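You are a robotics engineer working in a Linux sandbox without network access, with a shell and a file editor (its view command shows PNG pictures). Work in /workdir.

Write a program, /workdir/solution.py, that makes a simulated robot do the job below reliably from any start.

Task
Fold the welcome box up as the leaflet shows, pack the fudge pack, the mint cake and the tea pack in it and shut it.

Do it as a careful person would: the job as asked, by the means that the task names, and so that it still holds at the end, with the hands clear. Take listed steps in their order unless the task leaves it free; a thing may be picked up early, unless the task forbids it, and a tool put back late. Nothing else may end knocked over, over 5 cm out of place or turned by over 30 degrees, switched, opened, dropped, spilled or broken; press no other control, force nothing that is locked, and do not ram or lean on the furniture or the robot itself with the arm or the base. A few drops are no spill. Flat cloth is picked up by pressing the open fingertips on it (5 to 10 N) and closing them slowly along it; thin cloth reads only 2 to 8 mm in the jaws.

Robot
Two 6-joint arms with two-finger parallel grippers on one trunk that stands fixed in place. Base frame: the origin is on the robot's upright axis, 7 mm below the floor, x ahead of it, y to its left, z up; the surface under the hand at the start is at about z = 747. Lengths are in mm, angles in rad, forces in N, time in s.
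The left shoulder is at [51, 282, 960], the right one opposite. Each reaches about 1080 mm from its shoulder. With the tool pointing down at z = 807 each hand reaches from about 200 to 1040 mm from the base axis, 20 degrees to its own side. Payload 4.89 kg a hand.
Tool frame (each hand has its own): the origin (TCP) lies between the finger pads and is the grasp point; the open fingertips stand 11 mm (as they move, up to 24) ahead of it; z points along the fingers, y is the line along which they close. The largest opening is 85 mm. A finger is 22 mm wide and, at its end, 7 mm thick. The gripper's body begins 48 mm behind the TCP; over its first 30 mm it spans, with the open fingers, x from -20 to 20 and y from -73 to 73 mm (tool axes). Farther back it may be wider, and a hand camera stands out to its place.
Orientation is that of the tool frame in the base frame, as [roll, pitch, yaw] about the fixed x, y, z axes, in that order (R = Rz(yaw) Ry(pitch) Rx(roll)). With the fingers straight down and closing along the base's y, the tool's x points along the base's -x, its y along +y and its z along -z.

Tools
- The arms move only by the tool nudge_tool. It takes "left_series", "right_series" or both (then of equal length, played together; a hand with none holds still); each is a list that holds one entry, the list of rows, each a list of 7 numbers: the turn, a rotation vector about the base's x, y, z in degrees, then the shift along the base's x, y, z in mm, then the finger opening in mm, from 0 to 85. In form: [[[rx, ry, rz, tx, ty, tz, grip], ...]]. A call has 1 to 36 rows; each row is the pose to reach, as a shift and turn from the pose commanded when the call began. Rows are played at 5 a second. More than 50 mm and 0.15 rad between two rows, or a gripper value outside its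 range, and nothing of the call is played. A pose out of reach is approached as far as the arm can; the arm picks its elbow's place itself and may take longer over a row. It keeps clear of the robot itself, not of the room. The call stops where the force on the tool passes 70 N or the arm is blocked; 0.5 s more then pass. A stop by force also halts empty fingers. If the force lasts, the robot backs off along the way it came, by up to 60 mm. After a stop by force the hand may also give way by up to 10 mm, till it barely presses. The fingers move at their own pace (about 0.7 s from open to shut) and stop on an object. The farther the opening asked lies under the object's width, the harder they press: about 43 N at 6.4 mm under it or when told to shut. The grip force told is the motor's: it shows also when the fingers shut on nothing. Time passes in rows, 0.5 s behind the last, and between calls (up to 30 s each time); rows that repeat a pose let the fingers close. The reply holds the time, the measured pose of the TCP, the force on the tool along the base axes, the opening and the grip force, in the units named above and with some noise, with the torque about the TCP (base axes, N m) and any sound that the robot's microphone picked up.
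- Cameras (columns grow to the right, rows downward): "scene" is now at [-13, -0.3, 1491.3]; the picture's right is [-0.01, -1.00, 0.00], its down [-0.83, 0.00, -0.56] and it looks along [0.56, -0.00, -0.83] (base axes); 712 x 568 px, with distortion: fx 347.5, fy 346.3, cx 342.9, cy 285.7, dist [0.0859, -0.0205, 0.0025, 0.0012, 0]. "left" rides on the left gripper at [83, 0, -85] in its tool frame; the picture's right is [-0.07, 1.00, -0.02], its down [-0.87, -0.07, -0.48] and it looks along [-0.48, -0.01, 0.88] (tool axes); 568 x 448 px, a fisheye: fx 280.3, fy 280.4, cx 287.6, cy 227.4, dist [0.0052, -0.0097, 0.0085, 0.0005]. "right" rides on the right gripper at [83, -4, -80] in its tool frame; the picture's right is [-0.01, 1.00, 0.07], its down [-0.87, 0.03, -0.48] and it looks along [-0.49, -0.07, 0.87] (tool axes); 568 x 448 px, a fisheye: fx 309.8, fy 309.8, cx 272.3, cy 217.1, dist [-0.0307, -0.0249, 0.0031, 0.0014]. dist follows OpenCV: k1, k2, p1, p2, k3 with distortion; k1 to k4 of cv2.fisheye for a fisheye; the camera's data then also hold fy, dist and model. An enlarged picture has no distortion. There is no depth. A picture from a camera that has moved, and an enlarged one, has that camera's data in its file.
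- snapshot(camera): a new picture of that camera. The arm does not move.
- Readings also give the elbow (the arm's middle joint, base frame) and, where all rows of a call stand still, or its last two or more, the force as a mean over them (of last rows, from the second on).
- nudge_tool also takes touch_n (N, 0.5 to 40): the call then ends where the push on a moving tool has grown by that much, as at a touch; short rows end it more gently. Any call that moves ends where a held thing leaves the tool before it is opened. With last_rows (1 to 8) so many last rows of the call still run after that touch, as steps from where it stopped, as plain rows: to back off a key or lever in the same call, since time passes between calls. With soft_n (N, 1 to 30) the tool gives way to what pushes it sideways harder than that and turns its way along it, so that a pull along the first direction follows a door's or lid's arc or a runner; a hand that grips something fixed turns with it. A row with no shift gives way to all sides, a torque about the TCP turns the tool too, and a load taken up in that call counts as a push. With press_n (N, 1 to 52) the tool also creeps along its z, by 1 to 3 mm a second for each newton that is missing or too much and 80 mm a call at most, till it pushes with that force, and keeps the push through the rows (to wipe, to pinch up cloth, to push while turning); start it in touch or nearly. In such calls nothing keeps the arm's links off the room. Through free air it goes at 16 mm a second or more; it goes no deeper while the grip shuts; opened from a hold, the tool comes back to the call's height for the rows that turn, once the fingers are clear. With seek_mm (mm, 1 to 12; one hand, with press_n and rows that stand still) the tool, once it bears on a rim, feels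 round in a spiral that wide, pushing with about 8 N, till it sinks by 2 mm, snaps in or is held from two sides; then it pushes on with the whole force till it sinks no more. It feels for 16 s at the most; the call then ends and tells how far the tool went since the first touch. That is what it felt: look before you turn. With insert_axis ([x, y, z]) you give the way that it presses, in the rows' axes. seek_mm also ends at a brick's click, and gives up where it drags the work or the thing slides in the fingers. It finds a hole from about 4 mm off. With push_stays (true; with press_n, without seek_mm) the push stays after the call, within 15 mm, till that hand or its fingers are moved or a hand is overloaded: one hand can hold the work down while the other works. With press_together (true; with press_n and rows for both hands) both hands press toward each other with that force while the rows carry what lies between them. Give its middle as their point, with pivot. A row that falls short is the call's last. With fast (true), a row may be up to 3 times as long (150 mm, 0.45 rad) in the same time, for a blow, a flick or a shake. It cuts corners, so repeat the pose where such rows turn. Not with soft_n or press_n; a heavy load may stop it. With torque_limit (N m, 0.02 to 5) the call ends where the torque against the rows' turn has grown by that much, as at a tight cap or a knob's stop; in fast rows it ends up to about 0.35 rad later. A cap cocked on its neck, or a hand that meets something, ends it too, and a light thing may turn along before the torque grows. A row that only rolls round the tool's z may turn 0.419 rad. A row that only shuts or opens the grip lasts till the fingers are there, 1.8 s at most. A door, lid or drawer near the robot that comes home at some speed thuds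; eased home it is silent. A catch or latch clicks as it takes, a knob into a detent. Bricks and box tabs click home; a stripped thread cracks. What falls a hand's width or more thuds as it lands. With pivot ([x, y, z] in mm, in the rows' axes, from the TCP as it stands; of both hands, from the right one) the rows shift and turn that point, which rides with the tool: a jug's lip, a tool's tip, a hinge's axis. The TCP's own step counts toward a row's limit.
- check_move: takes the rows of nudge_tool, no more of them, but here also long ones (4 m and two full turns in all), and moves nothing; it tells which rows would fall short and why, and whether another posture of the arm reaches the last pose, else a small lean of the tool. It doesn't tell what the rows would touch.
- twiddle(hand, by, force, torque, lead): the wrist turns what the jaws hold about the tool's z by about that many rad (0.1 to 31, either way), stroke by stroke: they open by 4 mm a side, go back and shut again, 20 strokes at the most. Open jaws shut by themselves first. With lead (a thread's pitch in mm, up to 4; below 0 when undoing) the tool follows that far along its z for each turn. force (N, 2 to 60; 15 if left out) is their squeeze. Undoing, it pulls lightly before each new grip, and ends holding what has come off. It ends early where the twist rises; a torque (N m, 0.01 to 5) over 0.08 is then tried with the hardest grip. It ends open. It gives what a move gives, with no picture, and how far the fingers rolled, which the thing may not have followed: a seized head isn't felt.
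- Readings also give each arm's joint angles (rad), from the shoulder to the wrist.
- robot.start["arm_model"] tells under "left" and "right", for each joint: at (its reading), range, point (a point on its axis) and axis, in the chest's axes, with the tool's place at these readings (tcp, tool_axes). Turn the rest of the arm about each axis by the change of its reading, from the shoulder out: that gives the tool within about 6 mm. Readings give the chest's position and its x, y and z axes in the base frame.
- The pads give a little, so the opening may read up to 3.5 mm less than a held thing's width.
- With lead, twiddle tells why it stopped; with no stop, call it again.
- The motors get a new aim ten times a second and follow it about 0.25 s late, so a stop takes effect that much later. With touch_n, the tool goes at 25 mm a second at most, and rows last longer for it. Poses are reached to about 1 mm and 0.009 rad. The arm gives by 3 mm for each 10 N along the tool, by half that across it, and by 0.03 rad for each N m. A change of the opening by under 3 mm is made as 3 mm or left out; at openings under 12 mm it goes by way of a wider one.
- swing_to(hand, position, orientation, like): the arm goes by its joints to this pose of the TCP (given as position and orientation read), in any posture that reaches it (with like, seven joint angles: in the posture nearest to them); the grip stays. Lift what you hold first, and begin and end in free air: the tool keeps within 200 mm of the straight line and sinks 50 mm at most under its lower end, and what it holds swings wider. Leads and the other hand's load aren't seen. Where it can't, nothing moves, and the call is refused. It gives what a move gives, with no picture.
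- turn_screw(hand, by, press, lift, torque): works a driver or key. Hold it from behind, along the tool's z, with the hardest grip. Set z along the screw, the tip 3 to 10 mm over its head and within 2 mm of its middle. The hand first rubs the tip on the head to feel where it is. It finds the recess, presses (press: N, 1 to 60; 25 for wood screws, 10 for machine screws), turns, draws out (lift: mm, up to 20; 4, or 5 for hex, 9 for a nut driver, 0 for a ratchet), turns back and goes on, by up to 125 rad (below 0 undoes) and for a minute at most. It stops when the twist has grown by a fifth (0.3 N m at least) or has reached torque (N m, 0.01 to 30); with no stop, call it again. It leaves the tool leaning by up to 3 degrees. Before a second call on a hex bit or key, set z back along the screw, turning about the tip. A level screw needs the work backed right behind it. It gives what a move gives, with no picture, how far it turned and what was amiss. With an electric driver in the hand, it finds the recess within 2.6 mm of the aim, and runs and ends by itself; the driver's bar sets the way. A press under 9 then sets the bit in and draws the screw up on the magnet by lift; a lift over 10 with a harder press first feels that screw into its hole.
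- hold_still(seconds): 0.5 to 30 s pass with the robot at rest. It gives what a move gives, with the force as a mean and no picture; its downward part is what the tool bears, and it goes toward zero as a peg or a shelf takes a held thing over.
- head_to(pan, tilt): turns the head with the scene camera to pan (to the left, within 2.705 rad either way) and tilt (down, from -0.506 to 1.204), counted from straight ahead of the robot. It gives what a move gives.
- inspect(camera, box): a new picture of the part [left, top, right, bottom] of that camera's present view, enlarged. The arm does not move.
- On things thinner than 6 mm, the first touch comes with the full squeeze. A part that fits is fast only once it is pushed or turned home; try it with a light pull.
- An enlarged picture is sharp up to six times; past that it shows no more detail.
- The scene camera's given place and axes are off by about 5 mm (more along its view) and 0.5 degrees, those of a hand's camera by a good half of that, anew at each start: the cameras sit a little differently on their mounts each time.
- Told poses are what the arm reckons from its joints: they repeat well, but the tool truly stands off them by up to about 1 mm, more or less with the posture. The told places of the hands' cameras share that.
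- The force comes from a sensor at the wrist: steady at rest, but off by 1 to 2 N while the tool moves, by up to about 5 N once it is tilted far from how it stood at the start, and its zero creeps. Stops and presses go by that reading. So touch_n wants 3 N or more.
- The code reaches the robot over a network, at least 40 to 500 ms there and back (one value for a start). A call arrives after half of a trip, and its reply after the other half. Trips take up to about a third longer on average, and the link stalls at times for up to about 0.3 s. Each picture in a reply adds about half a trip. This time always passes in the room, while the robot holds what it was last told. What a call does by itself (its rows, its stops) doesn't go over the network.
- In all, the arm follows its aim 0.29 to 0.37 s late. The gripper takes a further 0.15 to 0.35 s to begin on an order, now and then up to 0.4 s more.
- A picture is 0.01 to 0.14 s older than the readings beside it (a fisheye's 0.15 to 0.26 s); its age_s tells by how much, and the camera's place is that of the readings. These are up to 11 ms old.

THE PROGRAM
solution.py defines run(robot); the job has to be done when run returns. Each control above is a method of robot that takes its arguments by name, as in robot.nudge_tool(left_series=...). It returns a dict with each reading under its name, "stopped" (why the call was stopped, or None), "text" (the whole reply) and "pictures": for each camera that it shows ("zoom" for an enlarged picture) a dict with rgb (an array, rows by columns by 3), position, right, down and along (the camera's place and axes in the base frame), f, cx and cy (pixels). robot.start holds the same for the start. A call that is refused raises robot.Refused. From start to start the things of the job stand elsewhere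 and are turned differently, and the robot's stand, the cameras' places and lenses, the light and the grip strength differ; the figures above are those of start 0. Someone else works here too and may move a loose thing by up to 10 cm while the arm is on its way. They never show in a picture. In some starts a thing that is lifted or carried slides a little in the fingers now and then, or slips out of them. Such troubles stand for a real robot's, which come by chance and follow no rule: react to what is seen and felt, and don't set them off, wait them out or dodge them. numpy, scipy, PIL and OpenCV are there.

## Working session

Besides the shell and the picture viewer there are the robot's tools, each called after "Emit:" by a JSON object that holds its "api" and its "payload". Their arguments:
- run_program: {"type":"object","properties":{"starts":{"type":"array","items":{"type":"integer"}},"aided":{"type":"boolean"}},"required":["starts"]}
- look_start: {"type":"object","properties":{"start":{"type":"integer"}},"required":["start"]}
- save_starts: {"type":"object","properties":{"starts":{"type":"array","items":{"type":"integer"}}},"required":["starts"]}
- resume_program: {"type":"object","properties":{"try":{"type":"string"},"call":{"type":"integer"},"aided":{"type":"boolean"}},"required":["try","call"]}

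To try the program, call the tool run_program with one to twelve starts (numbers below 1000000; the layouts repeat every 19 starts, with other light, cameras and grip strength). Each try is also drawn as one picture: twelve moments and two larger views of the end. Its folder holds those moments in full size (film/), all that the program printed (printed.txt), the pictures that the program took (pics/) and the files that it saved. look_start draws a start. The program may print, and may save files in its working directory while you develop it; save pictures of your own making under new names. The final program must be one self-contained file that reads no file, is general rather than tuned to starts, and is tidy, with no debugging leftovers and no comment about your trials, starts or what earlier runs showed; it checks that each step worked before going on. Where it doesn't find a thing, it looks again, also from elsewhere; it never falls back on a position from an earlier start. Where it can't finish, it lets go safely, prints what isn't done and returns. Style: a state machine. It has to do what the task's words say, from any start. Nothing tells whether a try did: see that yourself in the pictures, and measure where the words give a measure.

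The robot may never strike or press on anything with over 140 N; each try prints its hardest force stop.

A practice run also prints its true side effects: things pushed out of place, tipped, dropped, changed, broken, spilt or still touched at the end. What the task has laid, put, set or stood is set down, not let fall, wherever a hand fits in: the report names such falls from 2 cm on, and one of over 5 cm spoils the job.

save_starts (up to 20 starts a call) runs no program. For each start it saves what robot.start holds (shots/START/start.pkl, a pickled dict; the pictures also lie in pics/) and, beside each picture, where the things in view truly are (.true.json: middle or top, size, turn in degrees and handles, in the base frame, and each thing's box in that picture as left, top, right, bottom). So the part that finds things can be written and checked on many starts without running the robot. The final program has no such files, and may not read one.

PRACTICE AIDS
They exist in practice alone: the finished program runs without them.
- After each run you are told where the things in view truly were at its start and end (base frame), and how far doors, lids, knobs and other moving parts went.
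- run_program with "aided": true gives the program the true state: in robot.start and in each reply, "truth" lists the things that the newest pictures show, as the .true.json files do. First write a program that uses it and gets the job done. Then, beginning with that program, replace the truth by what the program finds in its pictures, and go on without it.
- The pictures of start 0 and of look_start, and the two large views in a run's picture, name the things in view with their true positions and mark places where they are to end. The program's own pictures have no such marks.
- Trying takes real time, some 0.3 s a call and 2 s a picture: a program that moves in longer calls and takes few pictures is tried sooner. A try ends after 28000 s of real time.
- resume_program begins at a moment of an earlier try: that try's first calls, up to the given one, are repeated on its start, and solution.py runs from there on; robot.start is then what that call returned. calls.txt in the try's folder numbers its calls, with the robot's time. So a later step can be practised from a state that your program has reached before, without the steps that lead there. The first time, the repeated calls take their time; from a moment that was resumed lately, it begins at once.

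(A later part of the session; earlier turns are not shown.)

Emit:
{"api": "run_program", "payload": {"starts": [200,202], "aided": true}}

```text
start 200: the program ran to its end; ended at 873 s after 396 calls; force stops 1, the hardest at 70 N; side effects: none; picture: runs/084_start200/film.png
truly, at the start (base frame, mm): welcome box middle [482.0, 160.0, 738.0], turned -15.0 degrees; fudge pack middle [434.0, -350.0, 747.0], turned 134.0 degrees; welcome box inside top [483.0, 164.0, 739.0], turned -15.0 degrees; mint cake middle [298.0, 336.0, 744.0], turned 85.0 degrees; tea pack middle [584.0, -104.0, 747.0], turned 150.0 degrees; welcome box right lid wing middle [642.0, 315.0, 738.0], turned to 0.0 degrees (shut 90.0, open 0.0); welcome box right back ear middle [630.0, 218.0, 738.0], turned to 0.0 degrees (shut 90.0, open 0.0); welcome box lid middle [530.0, 343.0, 738.0], turned to -0.0 degrees (shut 90.0, open 0.0); welcome box back wall middle [506.0, 252.0, 738.0], turned to -0.0 degrees (shut 90.0, open 0.0); welcome box tuck flap middle [553.0, 430.0, 738.0], turned to -0.0 degrees (shut 90.0, open 0.0); welcome box right outer wall middle [613.0, 126.0, 738.0], turned to 0.0 degrees (shut 90.0, open 0.0); welcome box right wall top middle [646.0, 117.0, 738.0], turned to 0.0 degrees (shut 90.0, open 0.0); welcome box right inner wall middle [680.0, 108.0, 738.0], turned to 0.0 degrees (shut 90.0, open 0.0); welcome box left lid wing middle [419.0, 374.0, 738.0], turned to 0.0 degrees (shut 90.0, open 0.0); welcome box left back ear middle [382.0, 284.0, 738.0], turned to 0.0 degrees (shut 90.0, open 0.0); welcome box right front ear middle [583.0, 36.0, 738.0], turned to -0.0 degrees (shut 90.0, open 0.0)
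truly, at the end (base frame, mm): welcome box middle [567.0, 45.0, 738.0], turned -87.0 degrees; fudge pack middle [572.0, -19.0, 750.0], turned -176.0 degrees; mint cake middle [565.0, 107.0, 747.0], turned 0.0 degrees; tea pack middle [566.0, 47.0, 750.0], turned -176.0 degrees; welcome box left wall top middle [561.0, 145.0, 801.0], turned to 86.8 degrees (shut 90.0, open 0.0); welcome box left front ear middle [526.0, 143.0, 768.0], turned to 89.6 degrees (shut 90.0, open 0.0); welcome box left outer wall middle [561.0, 148.0, 770.0], turned to 89.6 degrees (shut 90.0, open 0.0); welcome box left lid wing middle [561.0, 137.0, 777.0], turned to 89.0 degrees (shut 90.0, open 0.0); welcome box left inner wall middle [562.0, 141.0, 770.0], turned to 92.5 degrees (shut 90.0, open 0.0)
truly, parts that move: welcome box right lid wing turns from 90 (shut) to 0 (open) degrees: 0 at the start, 0 to 95.7 on the way, 89 at the end; welcome box right back ear turns from 90 (shut) to 0 (open) degrees: 0 at the start, -28.5 to 158 on the way, 89.6 at the end; welcome box lid turns from 90 (shut) to 0 (open) degrees: -0 at the start, -23.9 to 89.5 on the way, 89.5 at the end; welcome box back wall turns from 90 (shut) to 0 (open) degrees: -0 at the start, -0 to 148.2 on the way, 91.1 at the end; welcome box tuck flap turns from 90 (shut) to 0 (open) degrees: -0 at the start, -4 to 109.6 on the way, 90.1 at the end; welcome box right outer wall turns from 90 (shut) to 0 (open) degrees: 0 at the start, 0 to 90.4 on the way, 89.6 at the end; welcome box right wall top turns from 90 (shut) to 0 (open) degrees: 0 at the start, -0.1 to 99.1 on the way, 84.3 at the end; welcome box right inner wall turns from 90 (shut) to 0 (open) degrees: 0 at the start, 0 to 108 on the way, 95 at the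 end

start 202: the program ran to its end; ended at 860 s after 381 calls; force stops 0; side effects: none; picture: runs/084_start202/film.png
truly, at the start (base frame, mm): welcome box middle [384.0, 83.0, 742.0], turned -96.0 degrees; fudge pack middle [351.0, 397.0, 752.0], turned 70.0 degrees; welcome box inside top [388.0, 83.0, 744.0], turned -96.0 degrees; mint cake middle [558.0, -150.0, 749.0], turned -59.0 degrees; tea pack middle [307.0, -226.0, 752.0], turned -140.0 degrees; welcome box right lid wing middle [562.0, -51.0, 742.0], turned to 0.0 degrees (shut 90.0, open 0.0); welcome box right back ear middle [465.0, -54.0, 742.0], turned to 0.0 degrees (shut 90.0, open 0.0); welcome box tuck flap middle [662.0, 55.0, 742.0], turned to -0.0 degrees (shut 90.0, open 0.0); welcome box lid middle [572.0, 64.0, 742.0], turned to -0.0 degrees (shut 90.0, open 0.0); welcome box left lid wing middle [585.0, 179.0, 742.0], turned to 0.0 degrees (shut 90.0, open 0.0); welcome box right inner wall middle [363.0, -120.0, 742.0], turned to 0.0 degrees (shut 90.0, open 0.0); welcome box right wall top middle [367.0, -86.0, 742.0], turned to 0.0 degrees (shut 90.0, open 0.0); box leaflet middle [823.0, 56.0, 873.0], turned -87.0 degrees; welcome box right outer wall middle [370.0, -51.0, 742.0], turned to 0.0 degrees (shut 90.0, open 0.0); welcome box back wall middle [479.0, 73.0, 742.0], turned to -0.0 degrees (shut 90.0, open 0.0); welcome box left back ear middle [491.0, 201.0, 742.0], turned to 0.0 degrees (shut 90.0, open 0.0)
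truly, at the end (base frame, mm): welcome box middle [553.0, 23.0, 742.0], turned -87.0 degrees; fudge pack middle [551.0, 85.0, 755.0], turned 3.0 degrees; mint cake middle [559.0, -41.0, 752.0], turned 6.0 degrees; welcome box left wall top middle [549.0, 124.0, 805.0], turned to 84.3 degrees (shut 90.0, open 0.0); welcome box left front ear middle [513.0, 122.0, 773.0], turned to 89.6 degrees (shut 90.0, open 0.0); welcome box left outer wall middle [548.0, 127.0, 774.0], turned to 89.6 degrees (shut 90.0, open 0.0); welcome box left lid wing middle [549.0, 116.0, 780.0], turned to 89.0 degrees (shut 90.0, open 0.0); welcome box left inner wall middle [549.0, 120.0, 775.0], turned to 95.0 degrees (shut 90.0, open 0.0); welcome box right wall top middle [558.0, -77.0, 806.0], turned to 83.8 degrees (shut 90.0, open 0.0); welcome box right front ear middle [523.0, -78.0, 773.0], turned to 89.6 degrees (shut 90.0, open 0.0)
truly, parts that move: welcome box right lid wing turns from 90 (shut) to 0 (open) degrees: 0 at the start, 0 to 95.6 on the way, 89 at the end; welcome box right back ear turns from 90 (shut) to 0 (open) degrees: 0 at the start, -27.8 to 158.6 on the way, 89.6 at the end; welcome box tuck flap turns from 90 (shut) to 0 (open) degrees: -0 at the start, -4.4 to 106.1 on the way, 89.2 at the end; welcome box lid turns from 90 (shut) to 0 (open) degrees: -0 at the start, -23.9 to 90.4 on the way, 90.4 at the end; welcome box left lid wing turns from 90 (shut) to 0 (open) degrees: 0 at the start, 0 to 96.7 on the way, 89 at the end; welcome box right inner wall turns from 90 (shut) to 0 (open) degrees: 0 at the start, 0 to 108.3 on the way, 95.5 at the end; welcome box right wall top turns from 90 (shut) to 0 (open) degrees: 0 at the start, -0.1 to 99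 on the way, 83.8 at the end; welcome box right outer wall turns from 90 (shut) to 0 (open) degrees: 0 at the start, 0 to 90.4 on the way, 89.6 at the end
```

```bash
cd /workdir && cat dev/log.sh; grep -n -i -E "trouble|not done|folded, packed|70 N|force" runs/084_start200/printed.txt | head -20; echo; grep -n -i -E "trouble|not done|folded, packed" runs/084_start202/printed.txt | head; ls runs/084_start200
```

```text
# log.sh run from to
awk -v a=$2 -v b=$3 '{n=($1=="#")?$2+0:$1+0; if(n>0)m=n; if(m>=a&&m<=b)print}' /workdir/runs/$1/printed.txt | sed 's/ *$//; s/stops so far: [0-9]*, the hardest at [0-9]* N//' | grep -v -E 'insp *$|snap *$|^$' | cut -c1-${4:-200}
66:62 112s slide l(-69,73,6.4) F(-0,0,3) r(66,-74,6.7) F(-2,-1,1)  stops so far: 1, the hardest at 70 N stopped in row 6 (left hand): the force on the tool passed its limit at 70 N (the readings are from after the stop); the commanded pose is now the measured one
67:Trouble with laying the blank straight: stopped in row 6 (left hand): the force on the tool passed its limit at 70 N (the readings are from after the stop); the commanded pose is now the measured one
68:63 117s withdraw l(-122,216,299.4) F(-0,-0,-0) r(85,-557,299.8) F(-1,-0,-0)  stops so far: 1, the hardest at 70 N
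71:65 121s approach l(-69,72,59.2) F(-1,-1,1) r(69,-72,59.4) F(-1,-0,0)  stops so far: 1, the hardest at 70 N
72:66 123s approach l(-69,72,18.9) F(-0,-1,1) r(69,-72,19.6) F(-1,-1,0)  stops so far: 1, the hardest at 70 N
74:68 125s slide l(-69,73,6.8) F(-1,-1,2)  stops so far: 1, the hardest at 70 N
75:69 126s slide r(69,-72,6.4) F(-1,0,1)  stops so far: 1, the hardest at 70 N
76:70 133s slide l(-36,81,5.6) F(-9,3,21) r(-86,-113,5.9) F(7,0,12) w@446,149,738,39,t0 stops so far: 1, the hardest at 70 N
77:71 134s slide l(-35,79,25.0) F(-0,-0,0) r(-89,-114,24.7) F(-0,-1,-1)  stops so far: 1, the hardest at 70 N
78:72 138s withdraw l(-123,215,300.0) F(-0,0,0) r(85,-557,300.2) F(-1,-0,0)  stops so far: 1, the hardest at 70 N
83:76 142s approach l(-89,47,59.4) F(0,-1,1) r(88,-47,59.8) F(-0,-1,-1)  stops so far: 1, the hardest at 70 N
84:77 144s approach l(-88,46,19.3) F(0,-1,2) r(88,-47,19.7) F(-0,0,1)  stops so far: 1, the hardest at 70 N
86:79 146s slide l(-88,47,6.5) F(0,-0,2)  stops so far: 1, the hardest at 70 N
87:80 148s slide r(88,-47,6.2) F(-1,-2,2)  stops so far: 1, the hardest at 70 N
88:81 151s slide l(-91,61,5.3) F(-4,-4,17) r(42,-88,5.6) F(6,3,13) w@427,158,738,23,t0 stops so far: 1, the hardest at 70 N
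89:82 152s slide l(-90,62,25.0) F(0,-0,1) r(39,-90,24.9) F(1,-1,0)  stops so far: 1, the hardest at 70 N
90:83 156s withdraw l(-214,133,300.2) F(0,0,0) r(419,-355,299.6) F(-0,-1,-1)  stops so far: 1, the hardest at 70 N
93:85 159s approach l(-94,35,60.0) F(-0,-1,1) r(94,-35,59.9) F(-1,-1,-0)  stops so far: 1, the hardest at 70 N
94:86 162s approach l(-94,34,20.1) F(-0,-1,2) r(93,-34,20.0) F(-1,0,0)  stops so far: 1, the hardest at 70 N
96:88 163s slide l(-94,34,6.1) F(0,-0,2)  stops so far: 1, the hardest at 70 N

438:The box is folded, packed and shut.
calls.txt
film
film.png
pics
printed.txt
site.npz
solution.py
states.json
views.pkl
```

```bash
cd /workdir && sh dev/log.sh 084_start200 40 100 260; grep -n "def slide" -A32 src/50_folding.py
```

```text
43 79s line_up r(217,-242,94.8) F(-1,-0,-0)
#    seen t 70x52 off 3.9 [ 0.7 -1.8 11. ]
45 81s line_up r(168,-229,40.9) F(-0,-1,-0)
#    print 2.2 [ 0.7 -1.8  0. ] 0
47 83s take r(168,-229,11.9) F(-0,-0,0)
48 85s squeeze r(168,-228,11.9) F(0,-0,-1)
49 87s squeeze r(168,-229,12.4) F(0,-1,-1) g51.9/14
50 89s carry r(237,-409,34.8) F(0,-0,-2) g51.9/13 t@605,-296,770,150,t0
51 91s set_down r(237,-409,11.9) F(1,-0,0) g51.9/13 t@605,-296,747,150,t0
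52 93s set_down r(237,-409,11.3) F(0,-0,-1)
53 94s set_down r(237,-409,48.9) F(0,-0,0)
54 98s withdraw l(-122,216,299.6) F(-0,-1,0) r(84,-557,299.3) F(0,-1,-0)
# 56 place_blank 0.2s err(-0.4,-0.3,0.5) -0.0 a1.00
57 104s approach l(-70,73,60.3) F(-0,-1,1) r(68,-72,59.4) F(-1,-1,-1)
58 107s approach l(-69,73,20.2) F(-1,-1,1) r(69,-72,19.7) F(-1,-0,-1)
60 109s slide l(-69,73,6.2) F(-1,-1,3)
61 110s slide r(69,-72,6.4) F(-1,0,1)
62 112s slide l(-69,73,6.4) F(-0,0,3) r(66,-74,6.7) F(-2,-1,1)   stopped in row 6 (left hand): the force on the tool passed its limit at 70 N (the readings are from after the stop); the commanded pose is now the measured one
Trouble with laying the blank straight: stopped in row 6 (left hand): the force on the tool passed its limit at 70 N (the readings are from after the stop); the commanded pose is now the measured one
63 117s withdraw l(-122,216,299.4) F(-0,-0,-0) r(85,-557,299.8) F(-1,-0,-0)  
# 64 place_blank 0.2s err(-0.2,-0.2,0.5) 0.1 a1.00
65 121s approach l(-69,72,59.2) F(-1,-1,1) r(69,-72,59.4) F(-1,-0,0)  
66 123s approach l(-69,72,18.9) F(-0,-1,1) r(69,-72,19.6) F(-1,-1,0)  
68 125s slide l(-69,73,6.8) F(-1,-1,2)  
69 126s slide r(69,-72,6.4) F(-1,0,1)  
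70 133s slide l(-36,81,5.6) F(-9,3,21) r(-86,-113,5.9) F(7,0,12) w@446,149,738,39,t0 
71 134s slide l(-35,79,25.0) F(-0,-0,0) r(-89,-114,24.7) F(-0,-1,-1)  
72 138s withdraw l(-123,215,300.0) F(-0,0,0) r(85,-557,300.2) F(-1,-0,0)  
# 75 place_blank 0.7s err(0.6,-0.6,0.5) 0.4 a1.00
76 142s approach l(-89,47,59.4) F(0,-1,1) r(88,-47,59.8) F(-0,-1,-1)  
77 144s approach l(-88,46,19.3) F(0,-1,2) r(88,-47,19.7) F(-0,0,1)  
79 146s slide l(-88,47,6.5) F(0,-0,2)  
80 148s slide r(88,-47,6.2) F(-1,-2,2)  
81 151s slide l(-91,61,5.3) F(-4,-4,17) r(42,-88,5.6) F(6,3,13) w@427,158,738,23,t0 
82 152s slide l(-90,62,25.0) F(0,-0,1) r(39,-90,24.9) F(1,-1,0)  
83 156s withdraw l(-214,133,300.2) F(0,0,0) r(419,-355,299.6) F(-0,-1,-1)  
# 84 place_blank 0.1s err(0.2,-0.8,0.5) -0.1 a1.00
85 159s approach l(-94,35,60.0) F(-0,-1,1) r(94,-35,59.9) F(-1,-1,-0)  
86 162s approach l(-94,34,20.1) F(-0,-1,2) r(93,-34,20.0) F(-1,0,0)  
88 163s slide l(-94,34,6.1) F(0,-0,2)  
89 165s slide r(94,-34,6.2) F(-1,-0,1)  
90 167s slide l(-95,35,5.1) F(0,-7,21) r(87,-49,5.4) F(3,5,13) w@422,159,738,19,t0 
91 168s slide l(-95,37,25.1) F(-0,-1,1) r(85,-52,24.9) F(-0,-1,-0)  
92 172s withdraw l(-226,84,300.0) F(0,-0,0) r(515,-216,299.9) F(0,-0,-0)  
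# 93 place_blank 0.2s err(0.6,-1.0,0.5) 0.7 a1.00
# 93 raise_front 0.2s err(0.6,-0.8,0.5) 0.7 a1.00
94 176s approach l(-0,45,89.9) F(-0,-1,2) r(0,-144,89.7) F(1,-0,-1)  
95 180s approach l(-0,45,19.9) F(0,-1,3) r(0,-143,10.3) F(1,-0,-0)  
97 181s land r(0,-143,0.1) F(0,-1,-0)  
98 183s bear_down l(-0,45,9.8) F(1,-1,3)  
99 184s bear_down l(-0,45,9.3) F(1,-7,42)  
100 185s pry_front_wall l(-0,45,9.3) F(2,12,35) r(-1,-138,0.3) F(-1,-22,8)  
45:    def slide(self, track, span, twist):
46-        """Presses two fingertips on the flat card and takes it through the frames of the track."""
47-        def fingers(frame, side, height):
48-            twisted = Frame(*frame.origin, frame.heading + twist)
49-            return twisted.pose(side * span, 0, height, lean=side * 20, pitch=pitch, spin=side * 60)
50-
51-        arms, way = self.arms, track[-1].origin - self.box.origin
52-        pitch = np.interp(self.box.origin[0], [430, 500], [-10, 0])
53-        lag = np.clip(track[-1].heading - self.box.heading, -220 / span, 220 / span)
54-        beyond = Frame(*track[-1].origin + 2 * way / max(np.linalg.norm(way), 2), track[-1].heading + lag)
55-        self.reach_for({side: fingers(self.box, side, 20) for side in HAND}, 60)
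56-        for side in HAND:
57-            if not arms.shift(side, (0, 0, -25), touch_n=4):
58-                raise StepFailed("no card under the hand")
59-        height = {side: arms.aim[side][2] - self.box.origin[2] - 18 * MM_PER_N for side in HAND}
60-        arms.move_both({side: [fingers(frame, side, height[side]) for frame in [self.box, self.box, *track, beyond]]
61-                        for side in HAND}, speed=60)
62-        arms.move_both({side: [fingers(beyond, side, 25)] for side in HAND}, speed=80)
63-        self.box = Frame(*beyond.origin, 0)
64-        self.withdraw()
65-
66-    def bear_down(self, side, newtons):
67-        """Lowers a hovering hand onto what is under it and leans on that."""
68-        if not self.arms.shift(side, (0, 0, -25), touch_n=4):
69-            raise StepFailed("nothing to hold down under the hand")
70-        self.arms.shift(side, (0, 0, -newtons * MM_PER_N), speed=40)
71-
72-    def land(self, side):
73-        """Sets hovering fingertips on the table; returns their height."""
74-        depth = self.box.from_base(self.arms.aim[side][:3])[2] + 3
75-        if self.arms.shift(side, (0, 0, -depth), touch_n=4):
76-            return self.place(side)[2] - 1.0
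77-        return 0.3
```

```bash
cd /workdir && cat src/10_motion.py; sed -n 55,66p runs/084_start200/calls.txt | cut -c1-900
```

```text
"""Folds the welcome box, packs it and shuts it.

The job is a state machine (Job, at the end of the file). It is built on:
    Arms             moves the hands through fingertip poses
    Box              a model of the blank and its creases
    View, Eyes       fit that model to pictures, and find the table and the packs
    Site             chooses where on the table to work
    Folding, Packing the hands' moves on the card and on the packs
"""
import itertools
import re
from collections import Counter
from contextlib import contextmanager

import cv2
import numpy as np
from scipy import ndimage, optimize
from scipy.spatial.transform import Rotation

# The box's own frame has u to the right, v from the front wall to the lid and
# w up from the table, with its origin under the middle of the floor.
LEFT, RIGHT = -1, 1
HAND = {LEFT: "left", RIGHT: "right"}
TOOL_DOWN = np.diag([-1.0, 1.0, -1.0])
PAD_HALF_WIDTH = 11.0
MM_PER_N = 0.36

CARD = 3.0
MID = CARD / 2
HALF_U, HALF_V, WALL = 103.0, 64.0, 63.0
EAR_U, WING_U = 100.0, 92.0
SIDE_LENGTH, LID, FLAP = 130.5, 124.5, 57.0
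RIM = MID + WALL


class StepFailed(Exception):
    """A step did not come out as it should."""


def vec(*values):
    return np.array(values, float)


def cos(degrees):
    return np.cos(np.radians(degrees))


def sin(degrees):
    return np.sin(np.radians(degrees))


def turn(rotvec_degrees):
    return Rotation.from_rotvec(rotvec_degrees, degrees=True).as_matrix()


def steps(first, last, step):
    """Evenly spaced values from first to last, at most step apart."""
    return np.linspace(first, last, int(np.ceil(abs(last - first) / step)) + 1)


def tip_reach(gap):
    """How far the fingertips stand ahead of the TCP at this opening."""
    return np.sqrt(57.5 ** 2 - (gap / 2 - 5.5) ** 2) - 33.0


def tool_axes(pose):
    """The tool's axes at a pose [fingertips x y z, tilt x y, spin, gap]."""
    return turn([pose[3], pose[4], 0]) @ turn([0, 0, pose[5]]) @ TOOL_DOWN


def tcp_of(pose):
    return pose[:3] - tool_axes(pose)[:, 2] * tip_reach(pose[6])


def pose_of(tips, axes, gap):
    tilt = Rotation.align_vectors([axes[:, 2]], [[0, 0, -1]])[0]
    spun = tilt.as_matrix().T @ axes @ TOOL_DOWN
    return vec(*tips, *tilt.as_rotvec(degrees=True)[:2], np.degrees(np.arctan2(spun[1, 0], spun[0, 0])), gap)


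def rest_pose(side, table):
    return vec(420, -side * 400, table + 300, 0, 0, side * 45, 0)


class Frame:
    """A level frame on the table; with heading 0 its v axis is the base's x."""

    def __init__(self, x, y, z, heading):
        self.origin = vec(x, y, z)
        self.heading = heading
        self.axes = turn([0, 0, heading - 90])

    def to_base(self, points):
        return np.asarray(points, float) @ self.axes.T + self.origin

    def from_base(self, points):
        return (np.asarray(points, float) - self.origin) @ self.axes

    def pose(self, u, v, w, lean=0.0, pitch=0.0, spin=0.0, gap=0.0):
        """A hand pose: the wrist leans to +u by lean and to -v by pitch.

        With no spin the jaws close along u and the camera is on the -v side.
        """
        tilt = self.axes @ vec(pitch, lean, 0)
        return vec(*self.to_base([u, v, w]), tilt[0], tilt[1], self.heading + spin, gap)

    def swung(self, pose, pivot, rotvec):
        """The pose turned about a pivot; the pivot and the turn are in this frame."""
        rotation, centre = turn(self.axes @ np.asarray(rotvec, float)), self.to_base(pivot)
        return pose_of(centre + rotation @ (pose[:3] - centre), rotation @ tool_axes(pose), pose[6])


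class Arms:
    """Moves the hands through poses [fingertips x y z, tilt x y, spin, gap]."""

    def __init__(self, robot):
        self.robot = robot
        self.reply = robot.start
        self.carrying = False
        self.aim = {side: self.measured(side) for side in HAND}

    def read(self, side, what):
        return np.array(self.reply[f"{HAND[side]}_{what}"], float)

    def measured(self, side):
        axes = Rotation.from_euler("xyz", self.read(side, "orientation")).as_matrix()
        gap = float(np.clip(self.read(side, "finger_gap"), 0, 85))
        return pose_of(self.read(side, "position") + axes[:, 2] * tip_reach(gap), axes, gap)

    def move(self, side, *poses, **options):
        return self.move_both({side: list(poses)}, **options)

    def move_both(self, paths, speed=220.0, **options):
        """Plays the paths together. Returns True if a touch ended them."""
        rows, restarts = self._rows(paths, speed), 0
        while rows:
            batch = rows[:36]
            series = {f"{HAND[side]}_series": [[self._row(side, row[side]) for row in batch]] for side in paths}
            self.reply = self.robot.nudge_tool(**series, **options)
            stopped = self.reply["stopped"] or ("out of reach" in self.reply["text"] and "a pose is out of reach")
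            if not stopped:
                self.aim.update(batch[-1])
                rows = rows[36:]
                continue
            touched = "touch_n" in options and "as was asked" in stopped
            unloaded = "left the tool" in stopped and not self.carrying and restarts < 6
            told = re.search(r"row (\d+)", self.reply["text"])
            row = min(int(told.group(1)), len(batch)) if told else len(batch)
            self._take_stop(batch if touched else batch[:row], touched, keep_holding=touched or unloaded)
            if touched:
                return True
            if not unloaded:
                raise StepFailed(stopped)
            rows, restarts = rows[row - 1:], restarts + 1
        return False

    def _take_stop(self, batch, touched, keep_holding):
        """A stop relaxes both arms; one that was leaning on the work leans again."""
        before = dict(self.aim)
        for side in HAND:
            line = [before[side]] + [row[side] for row in batch if side in row]
            on_line = touched and len(line) > 1
            self.aim[side] = self._nearest(side, line) if on_line else vec(*self.measured(side)[:6], line[-1][6])
        for side in set(HAND) - set(batch[0]):
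            if keep_holding and np.linalg.norm((before[side] - self.aim[side])[:3]) > 3:
                self.move(side, before[side], speed=40)

    def shift(self, side, offset, **options):
        return self.move(side, self.shifted(side, offset), **options)

    def shifted(self, side, offset):
        return self.aim[side] + vec(*offset, 0, 0, 0, 0)

    def grip(self, side, gap):
        pose = vec(*self.aim[side][:6], gap)
        self.move(side, *[pose] * 6)
        return float(self.read(side, "finger_gap"))

    def can_reach(self, side, poses):
        """Whether the arm reaches all of the poses, with some slack."""
        def reaches(slack):
            rows = [self._row(side, pose + vec(slack, 0, 0, 0, 0, 0, 0)) for pose in poses]
            return "every row is in reach" in self.robot.check_move(**{f"{HAND[side]}_series": [rows]})["text"]

        return reaches(-10) and reaches(8)

    def wait(self, seconds):
        self.reply = self.robot.hold_still(seconds=seconds)

    def _rows(self, paths, speed):
        rows, here = [], {side: self.aim[side] for side in paths}
        for index in range(max(map(len, paths.values()))):
            there = {side: path[min(index, len(path) - 1)] for side, path in paths.items()}
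            count = 1
            for side in paths:
                change = there[side] - here[side]
                angle = np.hypot(np.hypot(*change[3:5]), change[5]) + 0.4 * min(np.hypot(*change[3:5]), abs(change[5]))
                count = max(count, int(np.ceil(max(np.linalg.norm(change[:3]) * 5 / speed, angle / 8.4))))
            for k in range(1, count + 1):
                rows.append({side: here[side] + (there[side] - here[side]) * k / count for side in paths})
            here = there
        return rows

    def _row(self, side, pose):
        start = self.aim[side]
        rotation = Rotation.from_matrix(tool_axes(pose) @ tool_axes(start).T).as_rotvec(degrees=True)
        return [float(x) for x in (*rotation, *(tcp_of(pose) - tcp_of(start)), np.clip(pose[6], 0, 85))]

    def _nearest(self, side, line):
        """The pose on the commanded line at which the hand has stopped."""
        tips, options = self.measured(side)[:3], []
        for a, b in zip(line, line[1:]):
            way = (b - a)[:3]
            options.append(a + (b - a) * np.clip((tips - a[:3]) @ way / (way @ way + 1e-9), 0, 1))
        return min(options, key=lambda pose: np.linalg.norm(pose[:3] - tips))
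55 98.1 s snapshot
56 100.6 s inspect
57 104.5 s nudge_tool
58 106.9 s nudge_tool
59 107.0 s snapshot
60 108.6 s nudge_tool
61 110.2 s nudge_tool
62 111.9 s nudge_tool
63 116.8 s nudge_tool
64 116.9 s inspect
65 120.8 s nudge_tool
66 123.1 s nudge_tool
```

View /workdir/runs/084_start200/film.png

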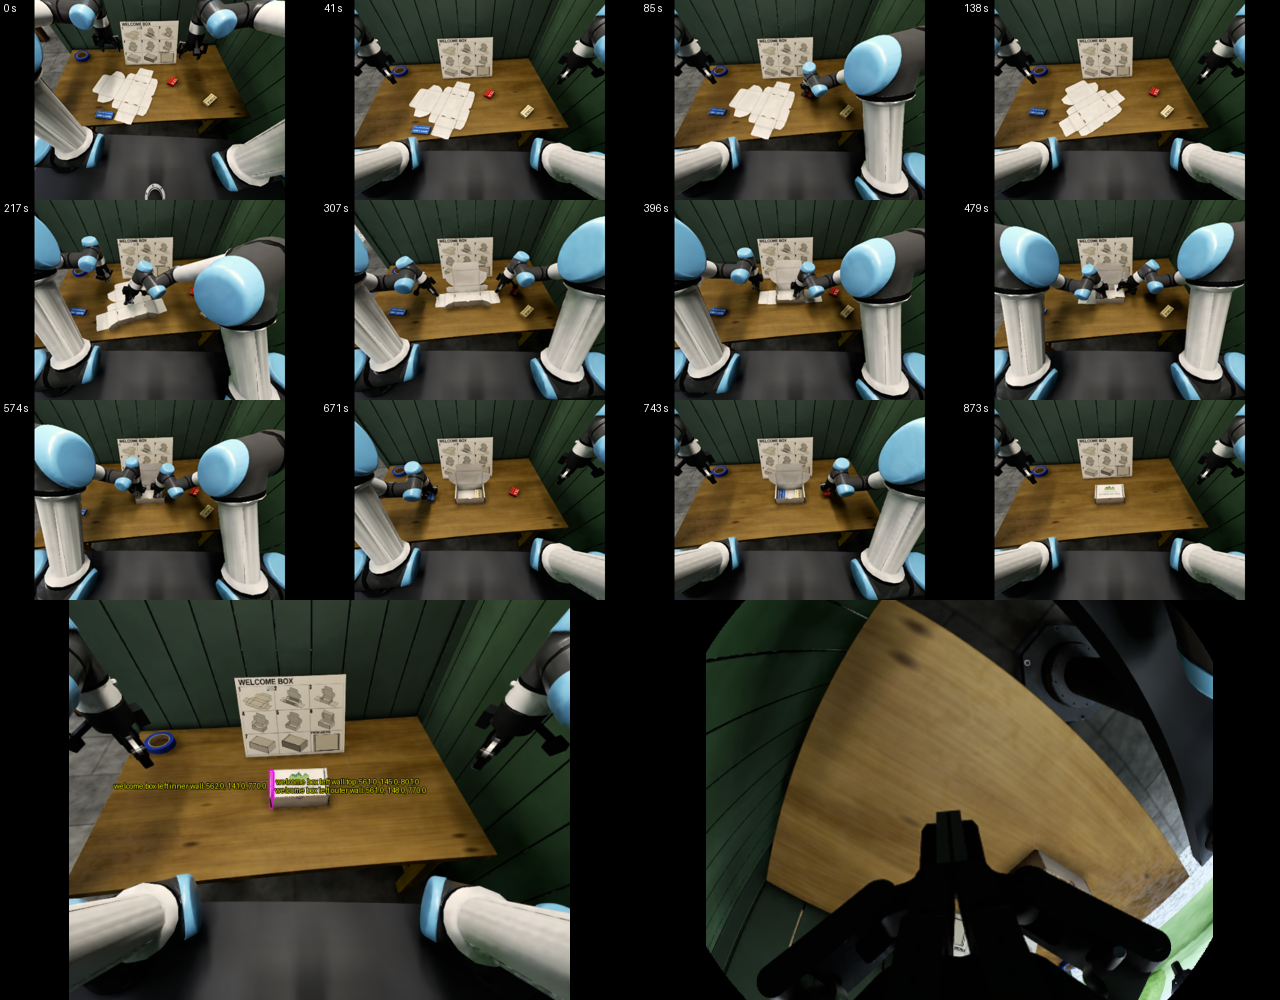

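```bash
cd /workdir && ls runs/084_start200/pics | head -60 | tr '\n' ' '; sed -n 1,44p src/50_folding.py; cat dev/hooks.py | head -80
```

```text
000_left.json 000_left.png 000_right.json 000_right.png 000_scene.json 000_scene.png 003_scene.json 003_scene.png 006_left.json 006_left.png 008_left.json 008_left.png 015_right.json 015_right.png 018_right.json 018_right.png 023_scene.json 023_scene.png 024_zoom.json 024_zoom.png 025_scene.json 025_scene.png 026_scene.json 026_scene.png 035_left.json 035_left.png 037_left.json 037_left.png 049_scene.json 049_scene.png 054_right.json 054_right.png 056_right.json 056_right.png 068_scene.json 068_scene.png 069_zoom.json 069_zoom.png 073_scene.json 073_scene.png 079_zoom.json 079_zoom.png 083_scene.json 083_scene.png 090_zoom.json 090_zoom.png 091_scene.json 091_scene.png 092_zoom.json 092_zoom.png 095_scene.json 095_scene.png 102_zoom.json 102_zoom.png 105_scene.json 105_scene.png 112_zoom.json 112_zoom.png 115_scene.json 115_scene.png 

WING_SLANT, WING_CHORD, SIDE_CHORD = 20.3, 172.0, 123.5


class Folding:
    """The hands' moves on a box that stands at a known place."""

    def __init__(self, arms, box, confirm_place):
        self.arms, self.box, self.confirm_place = arms, box, confirm_place

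    def place(self, side):
        return self.box.from_base(self.arms.measured(side)[:3])

    def over(self, side, pose, height):
        """A path that rises, crosses at this height and sinks to the pose."""
        level = self.box.origin[2] + height
        up, across = self.arms.aim[side].copy(), pose.copy()
        up[2], across[2] = max(up[2], level), max(pose[2], level)
        return [up, across, pose]

    def travel(self, goals, height):
        self.arms.move_both({side: self.over(side, pose, height) for side, pose in goals.items()})

    def approach(self, paths):
        """Brings the hands close, gently over the last leg, and sees that the box is still in its place."""
        self.arms.move_both({side: path[:-1] for side, path in paths.items()})
        if self.arms.move_both({side: path[-1:] for side, path in paths.items()}, touch_n=7):
            raise StepFailed("a hand met something on its way")
        self.confirm_place()

    def reach_for(self, goals, height=90.0):
        self.approach({side: self.over(side, pose, height) for side, pose in goals.items()})

    def withdraw(self, height=95.0):
        """Lifts both hands and takes them out of the head camera's view."""
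        paths = {}
        for side in HAND:
            u, v, w = self.box.from_base(self.arms.aim[side][:3])
            up = self.arms.shifted(side, (0, 0, max(height - w, 0)))
            out = up + vec(*self.box.axes @ vec(side * 225 - u, max(-60 - v, 0), 0), 0, 0, 0, 0) * (side * u < 225)
            paths[side] = [up, out, rest_pose(side, self.box.origin[2])]
        self.arms.move_both(paths)



# ---------------- dev hooks
import sys,json,pickle,time,base64,zlib
np.set_printoptions(precision=1,suppress=True,linewidth=200)
SH={'welcome box ':'','left ':'L','right ':'R',' wall':'','front':'F','back':'B',' ear':'e','lid wing':'wing','tuck ':''}
def short(n):
    n=n.replace('wall top','rim')
    for a,b in SH.items(): n=n.replace(a,b)
    return n
class Spy:
    def __init__(s,robot):
        s._r=robot; s.start=robot.start; s.Refused=robot.Refused; s.n=BASE; s.job=None; s.T={}; s.A={}; s.shown={}; s.take(robot.start); s.states={}; s.pics=[]; s.held=set(); s.state=''
    def keep(s):
        j=s.job; fr=lambda f:[*map(float,f.origin),float(f.heading)]
        s.states[s.n]=dict(aim={k:v.tolist() for k,v in j.arms.aim.items()},box=j.box and fr(j.box.frame),folds=j.box and {k:float(v) for k,v in j.box.folds.items()},errors={k:v.tolist() for k,v in j.eyes.errors.items()},state=s.state,known={k:s.store(p) for k,p in j.eyes.known.items()},carrying=j.arms.carrying,site=j.site and [j.site.lead,fr(j.site.flat),fr(j.site.erect)],A=dict(s.A),T={k:v for k,v in s.T.items() if 'now' not in v})
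    def store(s,p):
        s.states.setdefault('packs',{}).setdefault(str(id(p)),[[float(x) for x in(p.length,p.width,p.height)],base64.b64encode(np.int8(p.prints[0]*100).tobytes()).decode()]); s.held.add(p); return str(id(p))
    def take(s,r):
        out=[]
        if r.get('truth'): s.fresh=[short(o['name']) for o in r['truth']]
        for o in r.get('truth') or []:
            n=o['name']; s.T[n]=o
            if 'now' in o:
                n=short(n); s.A[n]=o['now']
                if abs(o['now']-s.shown.get(n,0))>1.5: s.shown[n]=o['now']; out.append(f"{n}={o['now']:.0f}")
            elif n in('welcome box',*PACKS):
                t=np.array([*o['centre'],o['yaw']+90*(n[0]=='w'),o['tilt']])
                if n in s.shown and np.abs(t-s.shown[n]).max()>2: out.append(n[0]+'@%d,%d,%d,%d,t%d'%tuple(t))
                if n not in s.shown or np.abs(t-s.shown[n]).max()>2: s.shown[n]=t
        return ' '.join(sorted(out))
    def __getattr__(s,name):
        f=getattr(s._r,name)
        def call(**kw):
            s.keep(); r=f(**kw); s.n+=1; fr=sys._getframe(1)
            while fr.f_back and not isinstance(fr.f_locals.get('self'),(Job,Folding,Packing)): fr=fr.f_back
            t=''; b=s.job.box and s.job.box.frame
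            if name in('nudge_tool','hold_still') and b is not None:
                old=s.job.arms.reply; s.job.arms.reply=r
                for side,h in HAND.items():
                    if h+'_series' in kw:
                        t+=' %s(%.0f,%.0f,%.1f) F(%.0f,%.0f,%.0f)'%(h[0],*b.from_base(s.job.arms.measured(side)[:3]),*(np.array(r[h+'_force'])@b.axes))+(' g%.1f/%.0f'%(r[h+'_finger_gap'],r[h+'_grip_force']) if r[h+'_finger_gap']>.5 and r[h+'_grip_force']>2 else '')
                s.job.arms.reply=old
            extra=[l[:170] for l in r['text'].split('\n') if not re.match(r'(clock|left_|right_|chest|head|taken|(left|right) joints|[\d.]+ times)',l) and 'as was asked' not in l and l]
            if not(name=='check_move' and 'every row' in r['text']): print(f"{s.n} {r.get('clock',0):.0f}s {fr.f_code.co_name}{'' if name=='nudge_tool' else ' '+name[:4]}{t}",s.take(r),*extra)
            if name in('snapshot','inspect'): s.pics.append((s.n,fr.f_code.co_name,kw['camera'] if name=='snapshot' else 'zoom',r['pictures']['zoom' if name=='inspect' else kw['camera']]))
            return r
        return call
def report(j,what):
    s=j.robot; t=s.T.get('welcome box'); b=j.box
    if not t: print('#',s.n,what,b.frame.origin,'%.1f'%b.frame.heading,'a%.2f'%j.view.agreement(b) if j.view else '',*['%s%.0f'%(short(k),v) for k,v in b.folds.items() if k in('front','back','lid','flap')]); return
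    e=b.frame.from_base(t['centre'])-(0,0,1.5)
    print('#',s.n,what,'err(%.1f,%.1f,%.1f) %.1f'%(*e,wrapped(t['yaw']+90-b.frame.heading)),'a%.2f'%j.view.agreement(b) if j.view else '',*['%s%.0f/%.0f'%(short(k),v,s.A.get(short(k),0)) for k,v in b.folds.items() if (k in('back','lid','flap') or 'outer' in k or 'inner' in k) and abs(v-s.A.get(short(k),0))>1.5])
def wrap(j):
    look,sf=j.look,j.standing_fold
    def l(*a,**k):
        t=time.process_time()
        try: look(*a,**k)
        except StepFailed:
            if not ORACLE: raise
            print('# LOOK FAILED')
        report(j,'%s %.1fs'%(j.robot.state,time.process_time()-t))
        if ORACLE:
            A=j.robot.A; t=j.robot.T.get('welcome box'); f=j.box.frame
            if np.abs(f.from_base(t['centre'])[:2]).max()>3: f=Frame(*t['centre'][:2],f.origin[2],wrapped(t['yaw']+90))
            j.box=Box(f,{n:A[short(n)] if short(n) in j.robot.fresh else v for n,v in j.box.folds.items()})
        return j.box.folds
    def s(name):
        r=sf(name); print('#   ',short(name),'%.0f/%.0f'%(r,j.robot.A.get(short(name),0))); return j.robot.A.get(short(name),r) if ORACLE else r
    j.look,j.standing_fold=l,s
    def fp(view,pack,box,g=find_packed):
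        r=g(view,pack,box); t=j.robot.T.get(pack.name)
        if r is not None: print('#   ',pack.name[0],r,t and box.frame.from_base(t['centre']))
        return r
    j.fill_box.__func__.__globals__['find_packed']=fp
    def lo(p,g=Packing.locate):
        off=g(p); k=p.pack; t=j.robot.T.get(k.name); print('#    seen %s %.0fx%.0f off %.1f'%(k.name[0],k.length,k.width,off),t and k.frame.from_base(t['centre'])); return off
    def of(p,frame,lift=0.,g=Packing.offset_from):
        off=g(p,frame,lift); t=j.robot.T.get(p.pack.name); print('#    print %.1f'%off,t and (frame.from_base(t['centre'])-(0,0,lift+t['size'][2]/2)),t and t['tilt']); return off
    Packing.locate,Packing.offset_from=lo,of
```

```bash
cd /workdir && for r in 081_start200 081_start219 083_start219 084_start202 063_start10 063_start17 063_start12 071_start25 071_start27; do echo == $r; grep -E " slide l.* r\(|place_blank|place_box" runs/$r/printed.txt | grep -v -E ",2[45]\.[0-9]\) F" | cut -c1-150 | head -12; done
```

```text
== 081_start200
# 76 place_blank 0.2s err(0.1,-0.2,0.6) -0.2 a1.00
82 146s slide l(-20,78,5.9) F(-6,5,19) r(-94,-108,4.0) F(6,-3,9) m@331,418,744,99,t0 w@458,146,738,36,t0
# 87 place_blank 0.8s err(0.6,0.4,0.6) 0.4 a1.00
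93 165s slide l(-93,59,5.8) F(-6,-5,20) r(24,-104,6.2) F(6,2,11) m@331,428,744,105,t0 w@434,153,738,10,t0
# 96 place_blank 0.2s err(1.3,-0.2,0.6) 0.5 a1.00
102 181s slide l(-105,12,6.0) F(2,-9,21) r(87,-40,6.0) F(1,6,12) m@331,435,744,108,t0 w@427,158,738,4,t0
# 105 place_blank 0.2s err(0.9,0.3,0.6) -0.0 a1.00
# 145 place_box 0.2s err(0.9,-0.2,0.6) -0.0 a0.99 lid-4/-2
151 315s slide l(-80,134,5.9) F(-7,-6,16) r(332,132,4.7) F(-2,-4,11) w@542,62,738,3,t0
# 154 place_box 0.3s err(1.8,1.6,0.6) 0.0 a0.98 B79/87 lid-6/-4
160 331s slide l(-182,23,5.8) F(-7,-5,17) r(229,23,5.8) F(-4,-6,15) w@564,42,738,3,t0
# 163 place_box 0.2s err(1.5,1.9,0.6) 0.1 a0.98 B79/87 lid-6/-4
== 081_start219
# 56 place_blank 0.2s err(-0.3,-1.1,0.5) -0.1 a1.00
62 127s slide l(-10,96,5.7) F(-8,1,19) r(-87,-89,6.4) F(7,-3,14) w@459,164,738,27,t0
# 67 place_blank 0.7s err(1.2,-1.5,0.5) -0.1 a0.99
73 149s slide l(-95,53,5.4) F(-3,-7,20) r(36,-99,6.5) F(5,3,13) w@436,174,738,-9,t0
# 76 place_blank 0.2s err(1.8,-0.3,0.5) 0.3 a1.00
82 167s slide l(-103,-21,5.5) F(5,-8,22) r(97,-7,6.1) F(1,5,14) w@427,178,738,-16,t0
# 85 place_blank 0.2s err(2.4,-0.5,0.5) 0.1 a1.00
# 121 place_box 0.2s err(2.1,-0.2,0.5) 0.0 a0.91 lid15/17
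128 294s slide l(-84,133,5.6) F(-4,-2,14) r(307,265,4.1) F(1,-4,10) w@532,48,738,-2,t0
# 133 place_box 0.8s err(1.3,0.8,0.5) 0.3 a0.98 B78/87 lid15/17
139 311s slide l(-178,21,5.6) F(-3,-2,14) r(233,41,5.9) F(-1,-8,17) w@558,24,738,1,t0
# 142 place_box 0.2s err(1.7,0.8,0.5) 0.6 a0.98 B78/87 lid14/17
== 083_start219
# 143 place_box 0.2s err(1.7,0.8,0.5) 0.6 a0.97 B78/87 lid14/17
== 084_start202
# 37 place_blank 0.2s err(0.3,-0.3,-0.1) -0.1 a1.00
43 89s slide l(-93,-19,5.3) F(-4,3,14) r(97,46,5.2) F(4,-8,18) w@394,79,742,12,t0
# 46 place_blank 0.2s err(0.4,-0.5,-0.1) -0.3 a1.00
52 105s slide l(-100,18,5.3) F(-0,5,12) r(99,-13,5.1) F(1,-8,15) w@396,81,742,18,t0
# 55 place_blank 0.2s err(-0.7,-0.4,-0.1) -0.2 a0.99
# 95 place_box 0.2s err(-0.2,-1.2,-0.1) -0.4 a0.93 lid-5/-3
101 241s slide l(-91,186,5.2) F(-5,-9,18) r(303,73,5.1) F(-4,1,15) w@525,31,742,6,t0
# 104 place_box 0.3s err(0.3,0.5,-0.1) 0.4 a0.95 B79/86
110 258s slide l(-192,38,6.0) F(-4,-8,15) r(218,12,5.7) F(-5,-2,14) w@548,21,742,3,t0
# 113 place_box 0.2s err(-0.0,0.3,-0.1) 0.3 a0.95 B78/86
== 063_start10
# 69 place_blank 0.2s err(-1.0,0.6,0.4) -0.1 a1.00
75 133s slide l(-17,80,5.9) F(-7,4,16) r(-90,-106,5.8) F(7,-2,13) w@451,150,738,26,t0
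# 80 place_blank 0.7s err(-0.7,-0.7,0.4) 0.4 a1.00
86 152s slide l(-100,45,5.9) F(-6,-6,17) r(55,-83,6.1) F(6,4,11) w@433,158,738,6,t0
# 89 place_blank 0.2s err(0.2,-1.3,0.4) 0.0 a1.00
95 168s slide l(-101,5,6.1) F(1,-8,19) r(96,-24,5.8) F(1,6,12) w@427,160,738,1,t0
# 98 place_blank 0.1s err(-0.1,-0.6,0.4) 0.2 a1.00
# 138 place_box 0.2s err(-0.8,-0.9,0.4) 0.2 a0.99 lid-5/-4
144 303s slide l(-84,127,6.2) F(-7,-1,13) r(328,147,4.4) F(-3,-5,11) w@545,61,738,4,t0
# 147 place_box 0.3s err(-0.4,0.7,0.4) 0.5 a0.98 B78/86
153 318s slide l(-184,24,6.1) F(-7,-7,16) r(227,18,5.6) F(-5,-2,13) w@564,43,738,3,t0
# 156 place_box 0.2s err(0.4,0.5,0.4) 0.4 a0.98 B78/86 lid-7/-5
== 063_start17
# 44 place_blank 0.2s err(-0.3,0.0,0.1) -0.6 a1.00
50 103s slide l(-107,-150,6.0) F(-6,4,18) r(7,15,5.8) F(8,1,17) w@405,151,739,-4,t0
# 53 place_blank 0.2s err(-0.7,1.3,0.1) -0.2 a1.00
59 121s slide l(-109,-21,5.9) F(1,9,16) r(91,3,6.0) F(4,-4,16) w@396,160,739,0,t0
# 62 place_blank 0.2s err(-0.9,1.2,0.1) -0.0 a1.00
# 102 place_box 0.2s err(-0.0,0.8,0.1) -0.2 a0.97
108 264s slide l(-82,157,5.8) F(-7,-6,17) r(329,142,4.3) F(-3,-0,12) w@523,64,739,0,t0
# 111 place_box 0.3s err(0.1,0.8,0.1) -0.7 a0.99 B79/87
117 282s slide l(-182,22,6.0) F(-7,-3,15) r(229,24,5.7) F(-4,-7,18) w@543,44,739,0,t0
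# 120 place_box 0.2s err(0.4,1.3,0.1) -0.1 a0.99 B78/87
== 063_start12
# 39 place_blank 0.2s err(0.1,-0.4,0.6) -0.3 a1.00
45 94s slide l(-96,-11,5.8) F(-6,7,15) r(103,16,6.1) F(-0,-7,17) w@386,80,742,-3,t0
# 48 place_blank 0.2s err(0.3,-0.1,0.6) 0.4 a1.00
# 88 place_box 0.2s err(-0.1,-0.5,0.6) 0.1 a0.96 lid-3/-2
94 235s slide l(-172,146,5.8) F(-4,-4,15) r(239,166,6.3) F(-1,-7,16) w@515,48,742,0,t0
# 97 place_box 0.3s err(0.6,0.7,0.6) -0.4 a0.97 B80/87 lid-4/-2
103 252s slide l(-198,28,5.8) F(-6,-6,16) r(213,22,6.4) F(-0,-6,16) w@538,41,742,0,t0
# 106 place_box 0.2s err(0.3,0.4,0.6) 0.2 a0.97 B78/87
== 071_start25
# 37 place_blank 0.2s err(-0.4,-0.0,0.8) 0.2 a1.00
43 99s slide l(-87,6,5.6) F(-5,-3,16) r(101,-69,6.2) F(4,6,12) w@651,-40,735,-9,t0
# 46 place_blank 0.2s err(0.0,-0.2,0.8) 0.6 a1.00
52 118s slide l(-98,-18,6.0) F(1,-5,16) r(101,7,6.2) F(-0,7,11) w@645,-40,735,-12,t0
# 55 place_blank 0.2s err(0.0,-0.1,0.8) -0.0 a1.00
# 95 place_box 0.2s err(0.2,-0.2,0.8) 0.2 a0.99 B87/148 lid-4/-2 flap0/-4
101 263s slide l(-224,6,5.9) F(5,-3,15) r(186,-12,6.2) F(5,5,13) w@646,-23,735,-15,t0
# 104 place_box 0.2s err(0.1,0.5,0.8) 0.8 a0.99 B85/148 lid-4/-2 flap-1/-4
== 071_start27
# 54 place_blank 0.2s err(0.5,-0.8,0.5) -0.2 a1.00
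60 113s slide l(-108,111,6.1) F(-3,-5,13) r(22,-42,5.9) F(5,-0,12) w@572,10,747,5,t0
# 63 place_blank 0.2s err(0.5,-0.2,0.5) -0.2 a1.00
69 128s slide l(-108,12,6.2) F(3,-5,13) r(90,-14,5.9) F(5,5,13) w@570,19,747,0,t0
# 72 place_blank 0.1s err(0.4,-0.5,0.5) 0.6 a1.00
# 112 place_box 0.2s err(0.5,-0.5,0.5) 0.8 a0.97 B87/147 flap3/-4
118 258s slide l(-184,-2,6.0) F(-4,2,11) r(227,5,5.7) F(-5,-5,16) w@571,3,747,0,t0
# 121 place_box 0.2s err(1.4,-0.0,0.5) 0.5 a0.98 B85/147 lid-3/-1 flap-0/-4
```

```bash
cd /workdir && cat dev/main.py; tail -n +81 dev/hooks.py
```

```text
ORACLE=False
def main(j):
    if STATE: j.state=STATE['state']
    j.run()
    for n in Job.STATES:
        def f(n=n,g=getattr(j,n)):
            j.robot.state=n
            if n==STOP: raise KeyboardInterrupt
            r=g()
            if n=='find_blank': report(j,n); print('#',*j.eyes.errors.values())
            if n=='choose_site': print('# site',j.site.lead,j.site.flat.origin,j.site.flat.heading,j.site.erect.origin,j.site.erect.heading); np.savez_compressed('site.npz',*[a.astype('int16') for a in(j.site.margins,j.site.table.insets,j.site.table.clearances,j.site.table.bareness)])
            return r
        setattr(j,n,f)
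STOP=None; ORACLE=False
def run(robot):
    try:
        spy=Spy(robot); job=Job(spy); spy.job=job; wrap(job)
        if STATE:
            job.arms.aim={int(k):np.array(v) for k,v in STATE['aim'].items()}; job.arms.carrying=STATE['carrying']; spy.A.update(STATE['A']); spy.shown.update(STATE['A']); spy.T=STATE['T']|spy.T
            job.box=Box(Frame(*STATE['box']),STATE['folds']); job.eyes.errors={k:np.array(v) for k,v in STATE['errors'].items()}
            for k,(size,top) in STATE.get('known',{}).items(): p=job.eyes.known[k]=Pack(k,None,size,1); p.prints=[np.frombuffer(base64.b64decode(top),'int8').reshape(64,96).astype('f')/100]
            if STATE['site']:
                S=job.site=Site.__new__(Site); S.lead=STATE['site'][0]; S.flat,S.erect=[Frame(*f) for f in STATE['site'][1:]]; S.table=job.eyes.table=Table.__new__(Table); S.table.height=S.flat.origin[2]
                import io; S.margins,S.table.insets,S.table.clearances,S.table.bareness=[a.astype('float32') for a in np.load(io.BytesIO(base64.b64decode(MAPS))).values()]
            job.eyes.snapshot()
        main(job)
    except KeyboardInterrupt: pass
    except Exception:
        import traceback; print(traceback.format_exc())
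    spy.keep(); json.dump(spy.states,open('states.json','w')); pickle.dump([(n,w,c,{**p,'rgb':cv2.imencode('.png',np.asarray(p['rgb']))[1]}) for n,w,c,p in spy.pics],open('views.pkl','wb'))
    print(' '*3000)
```

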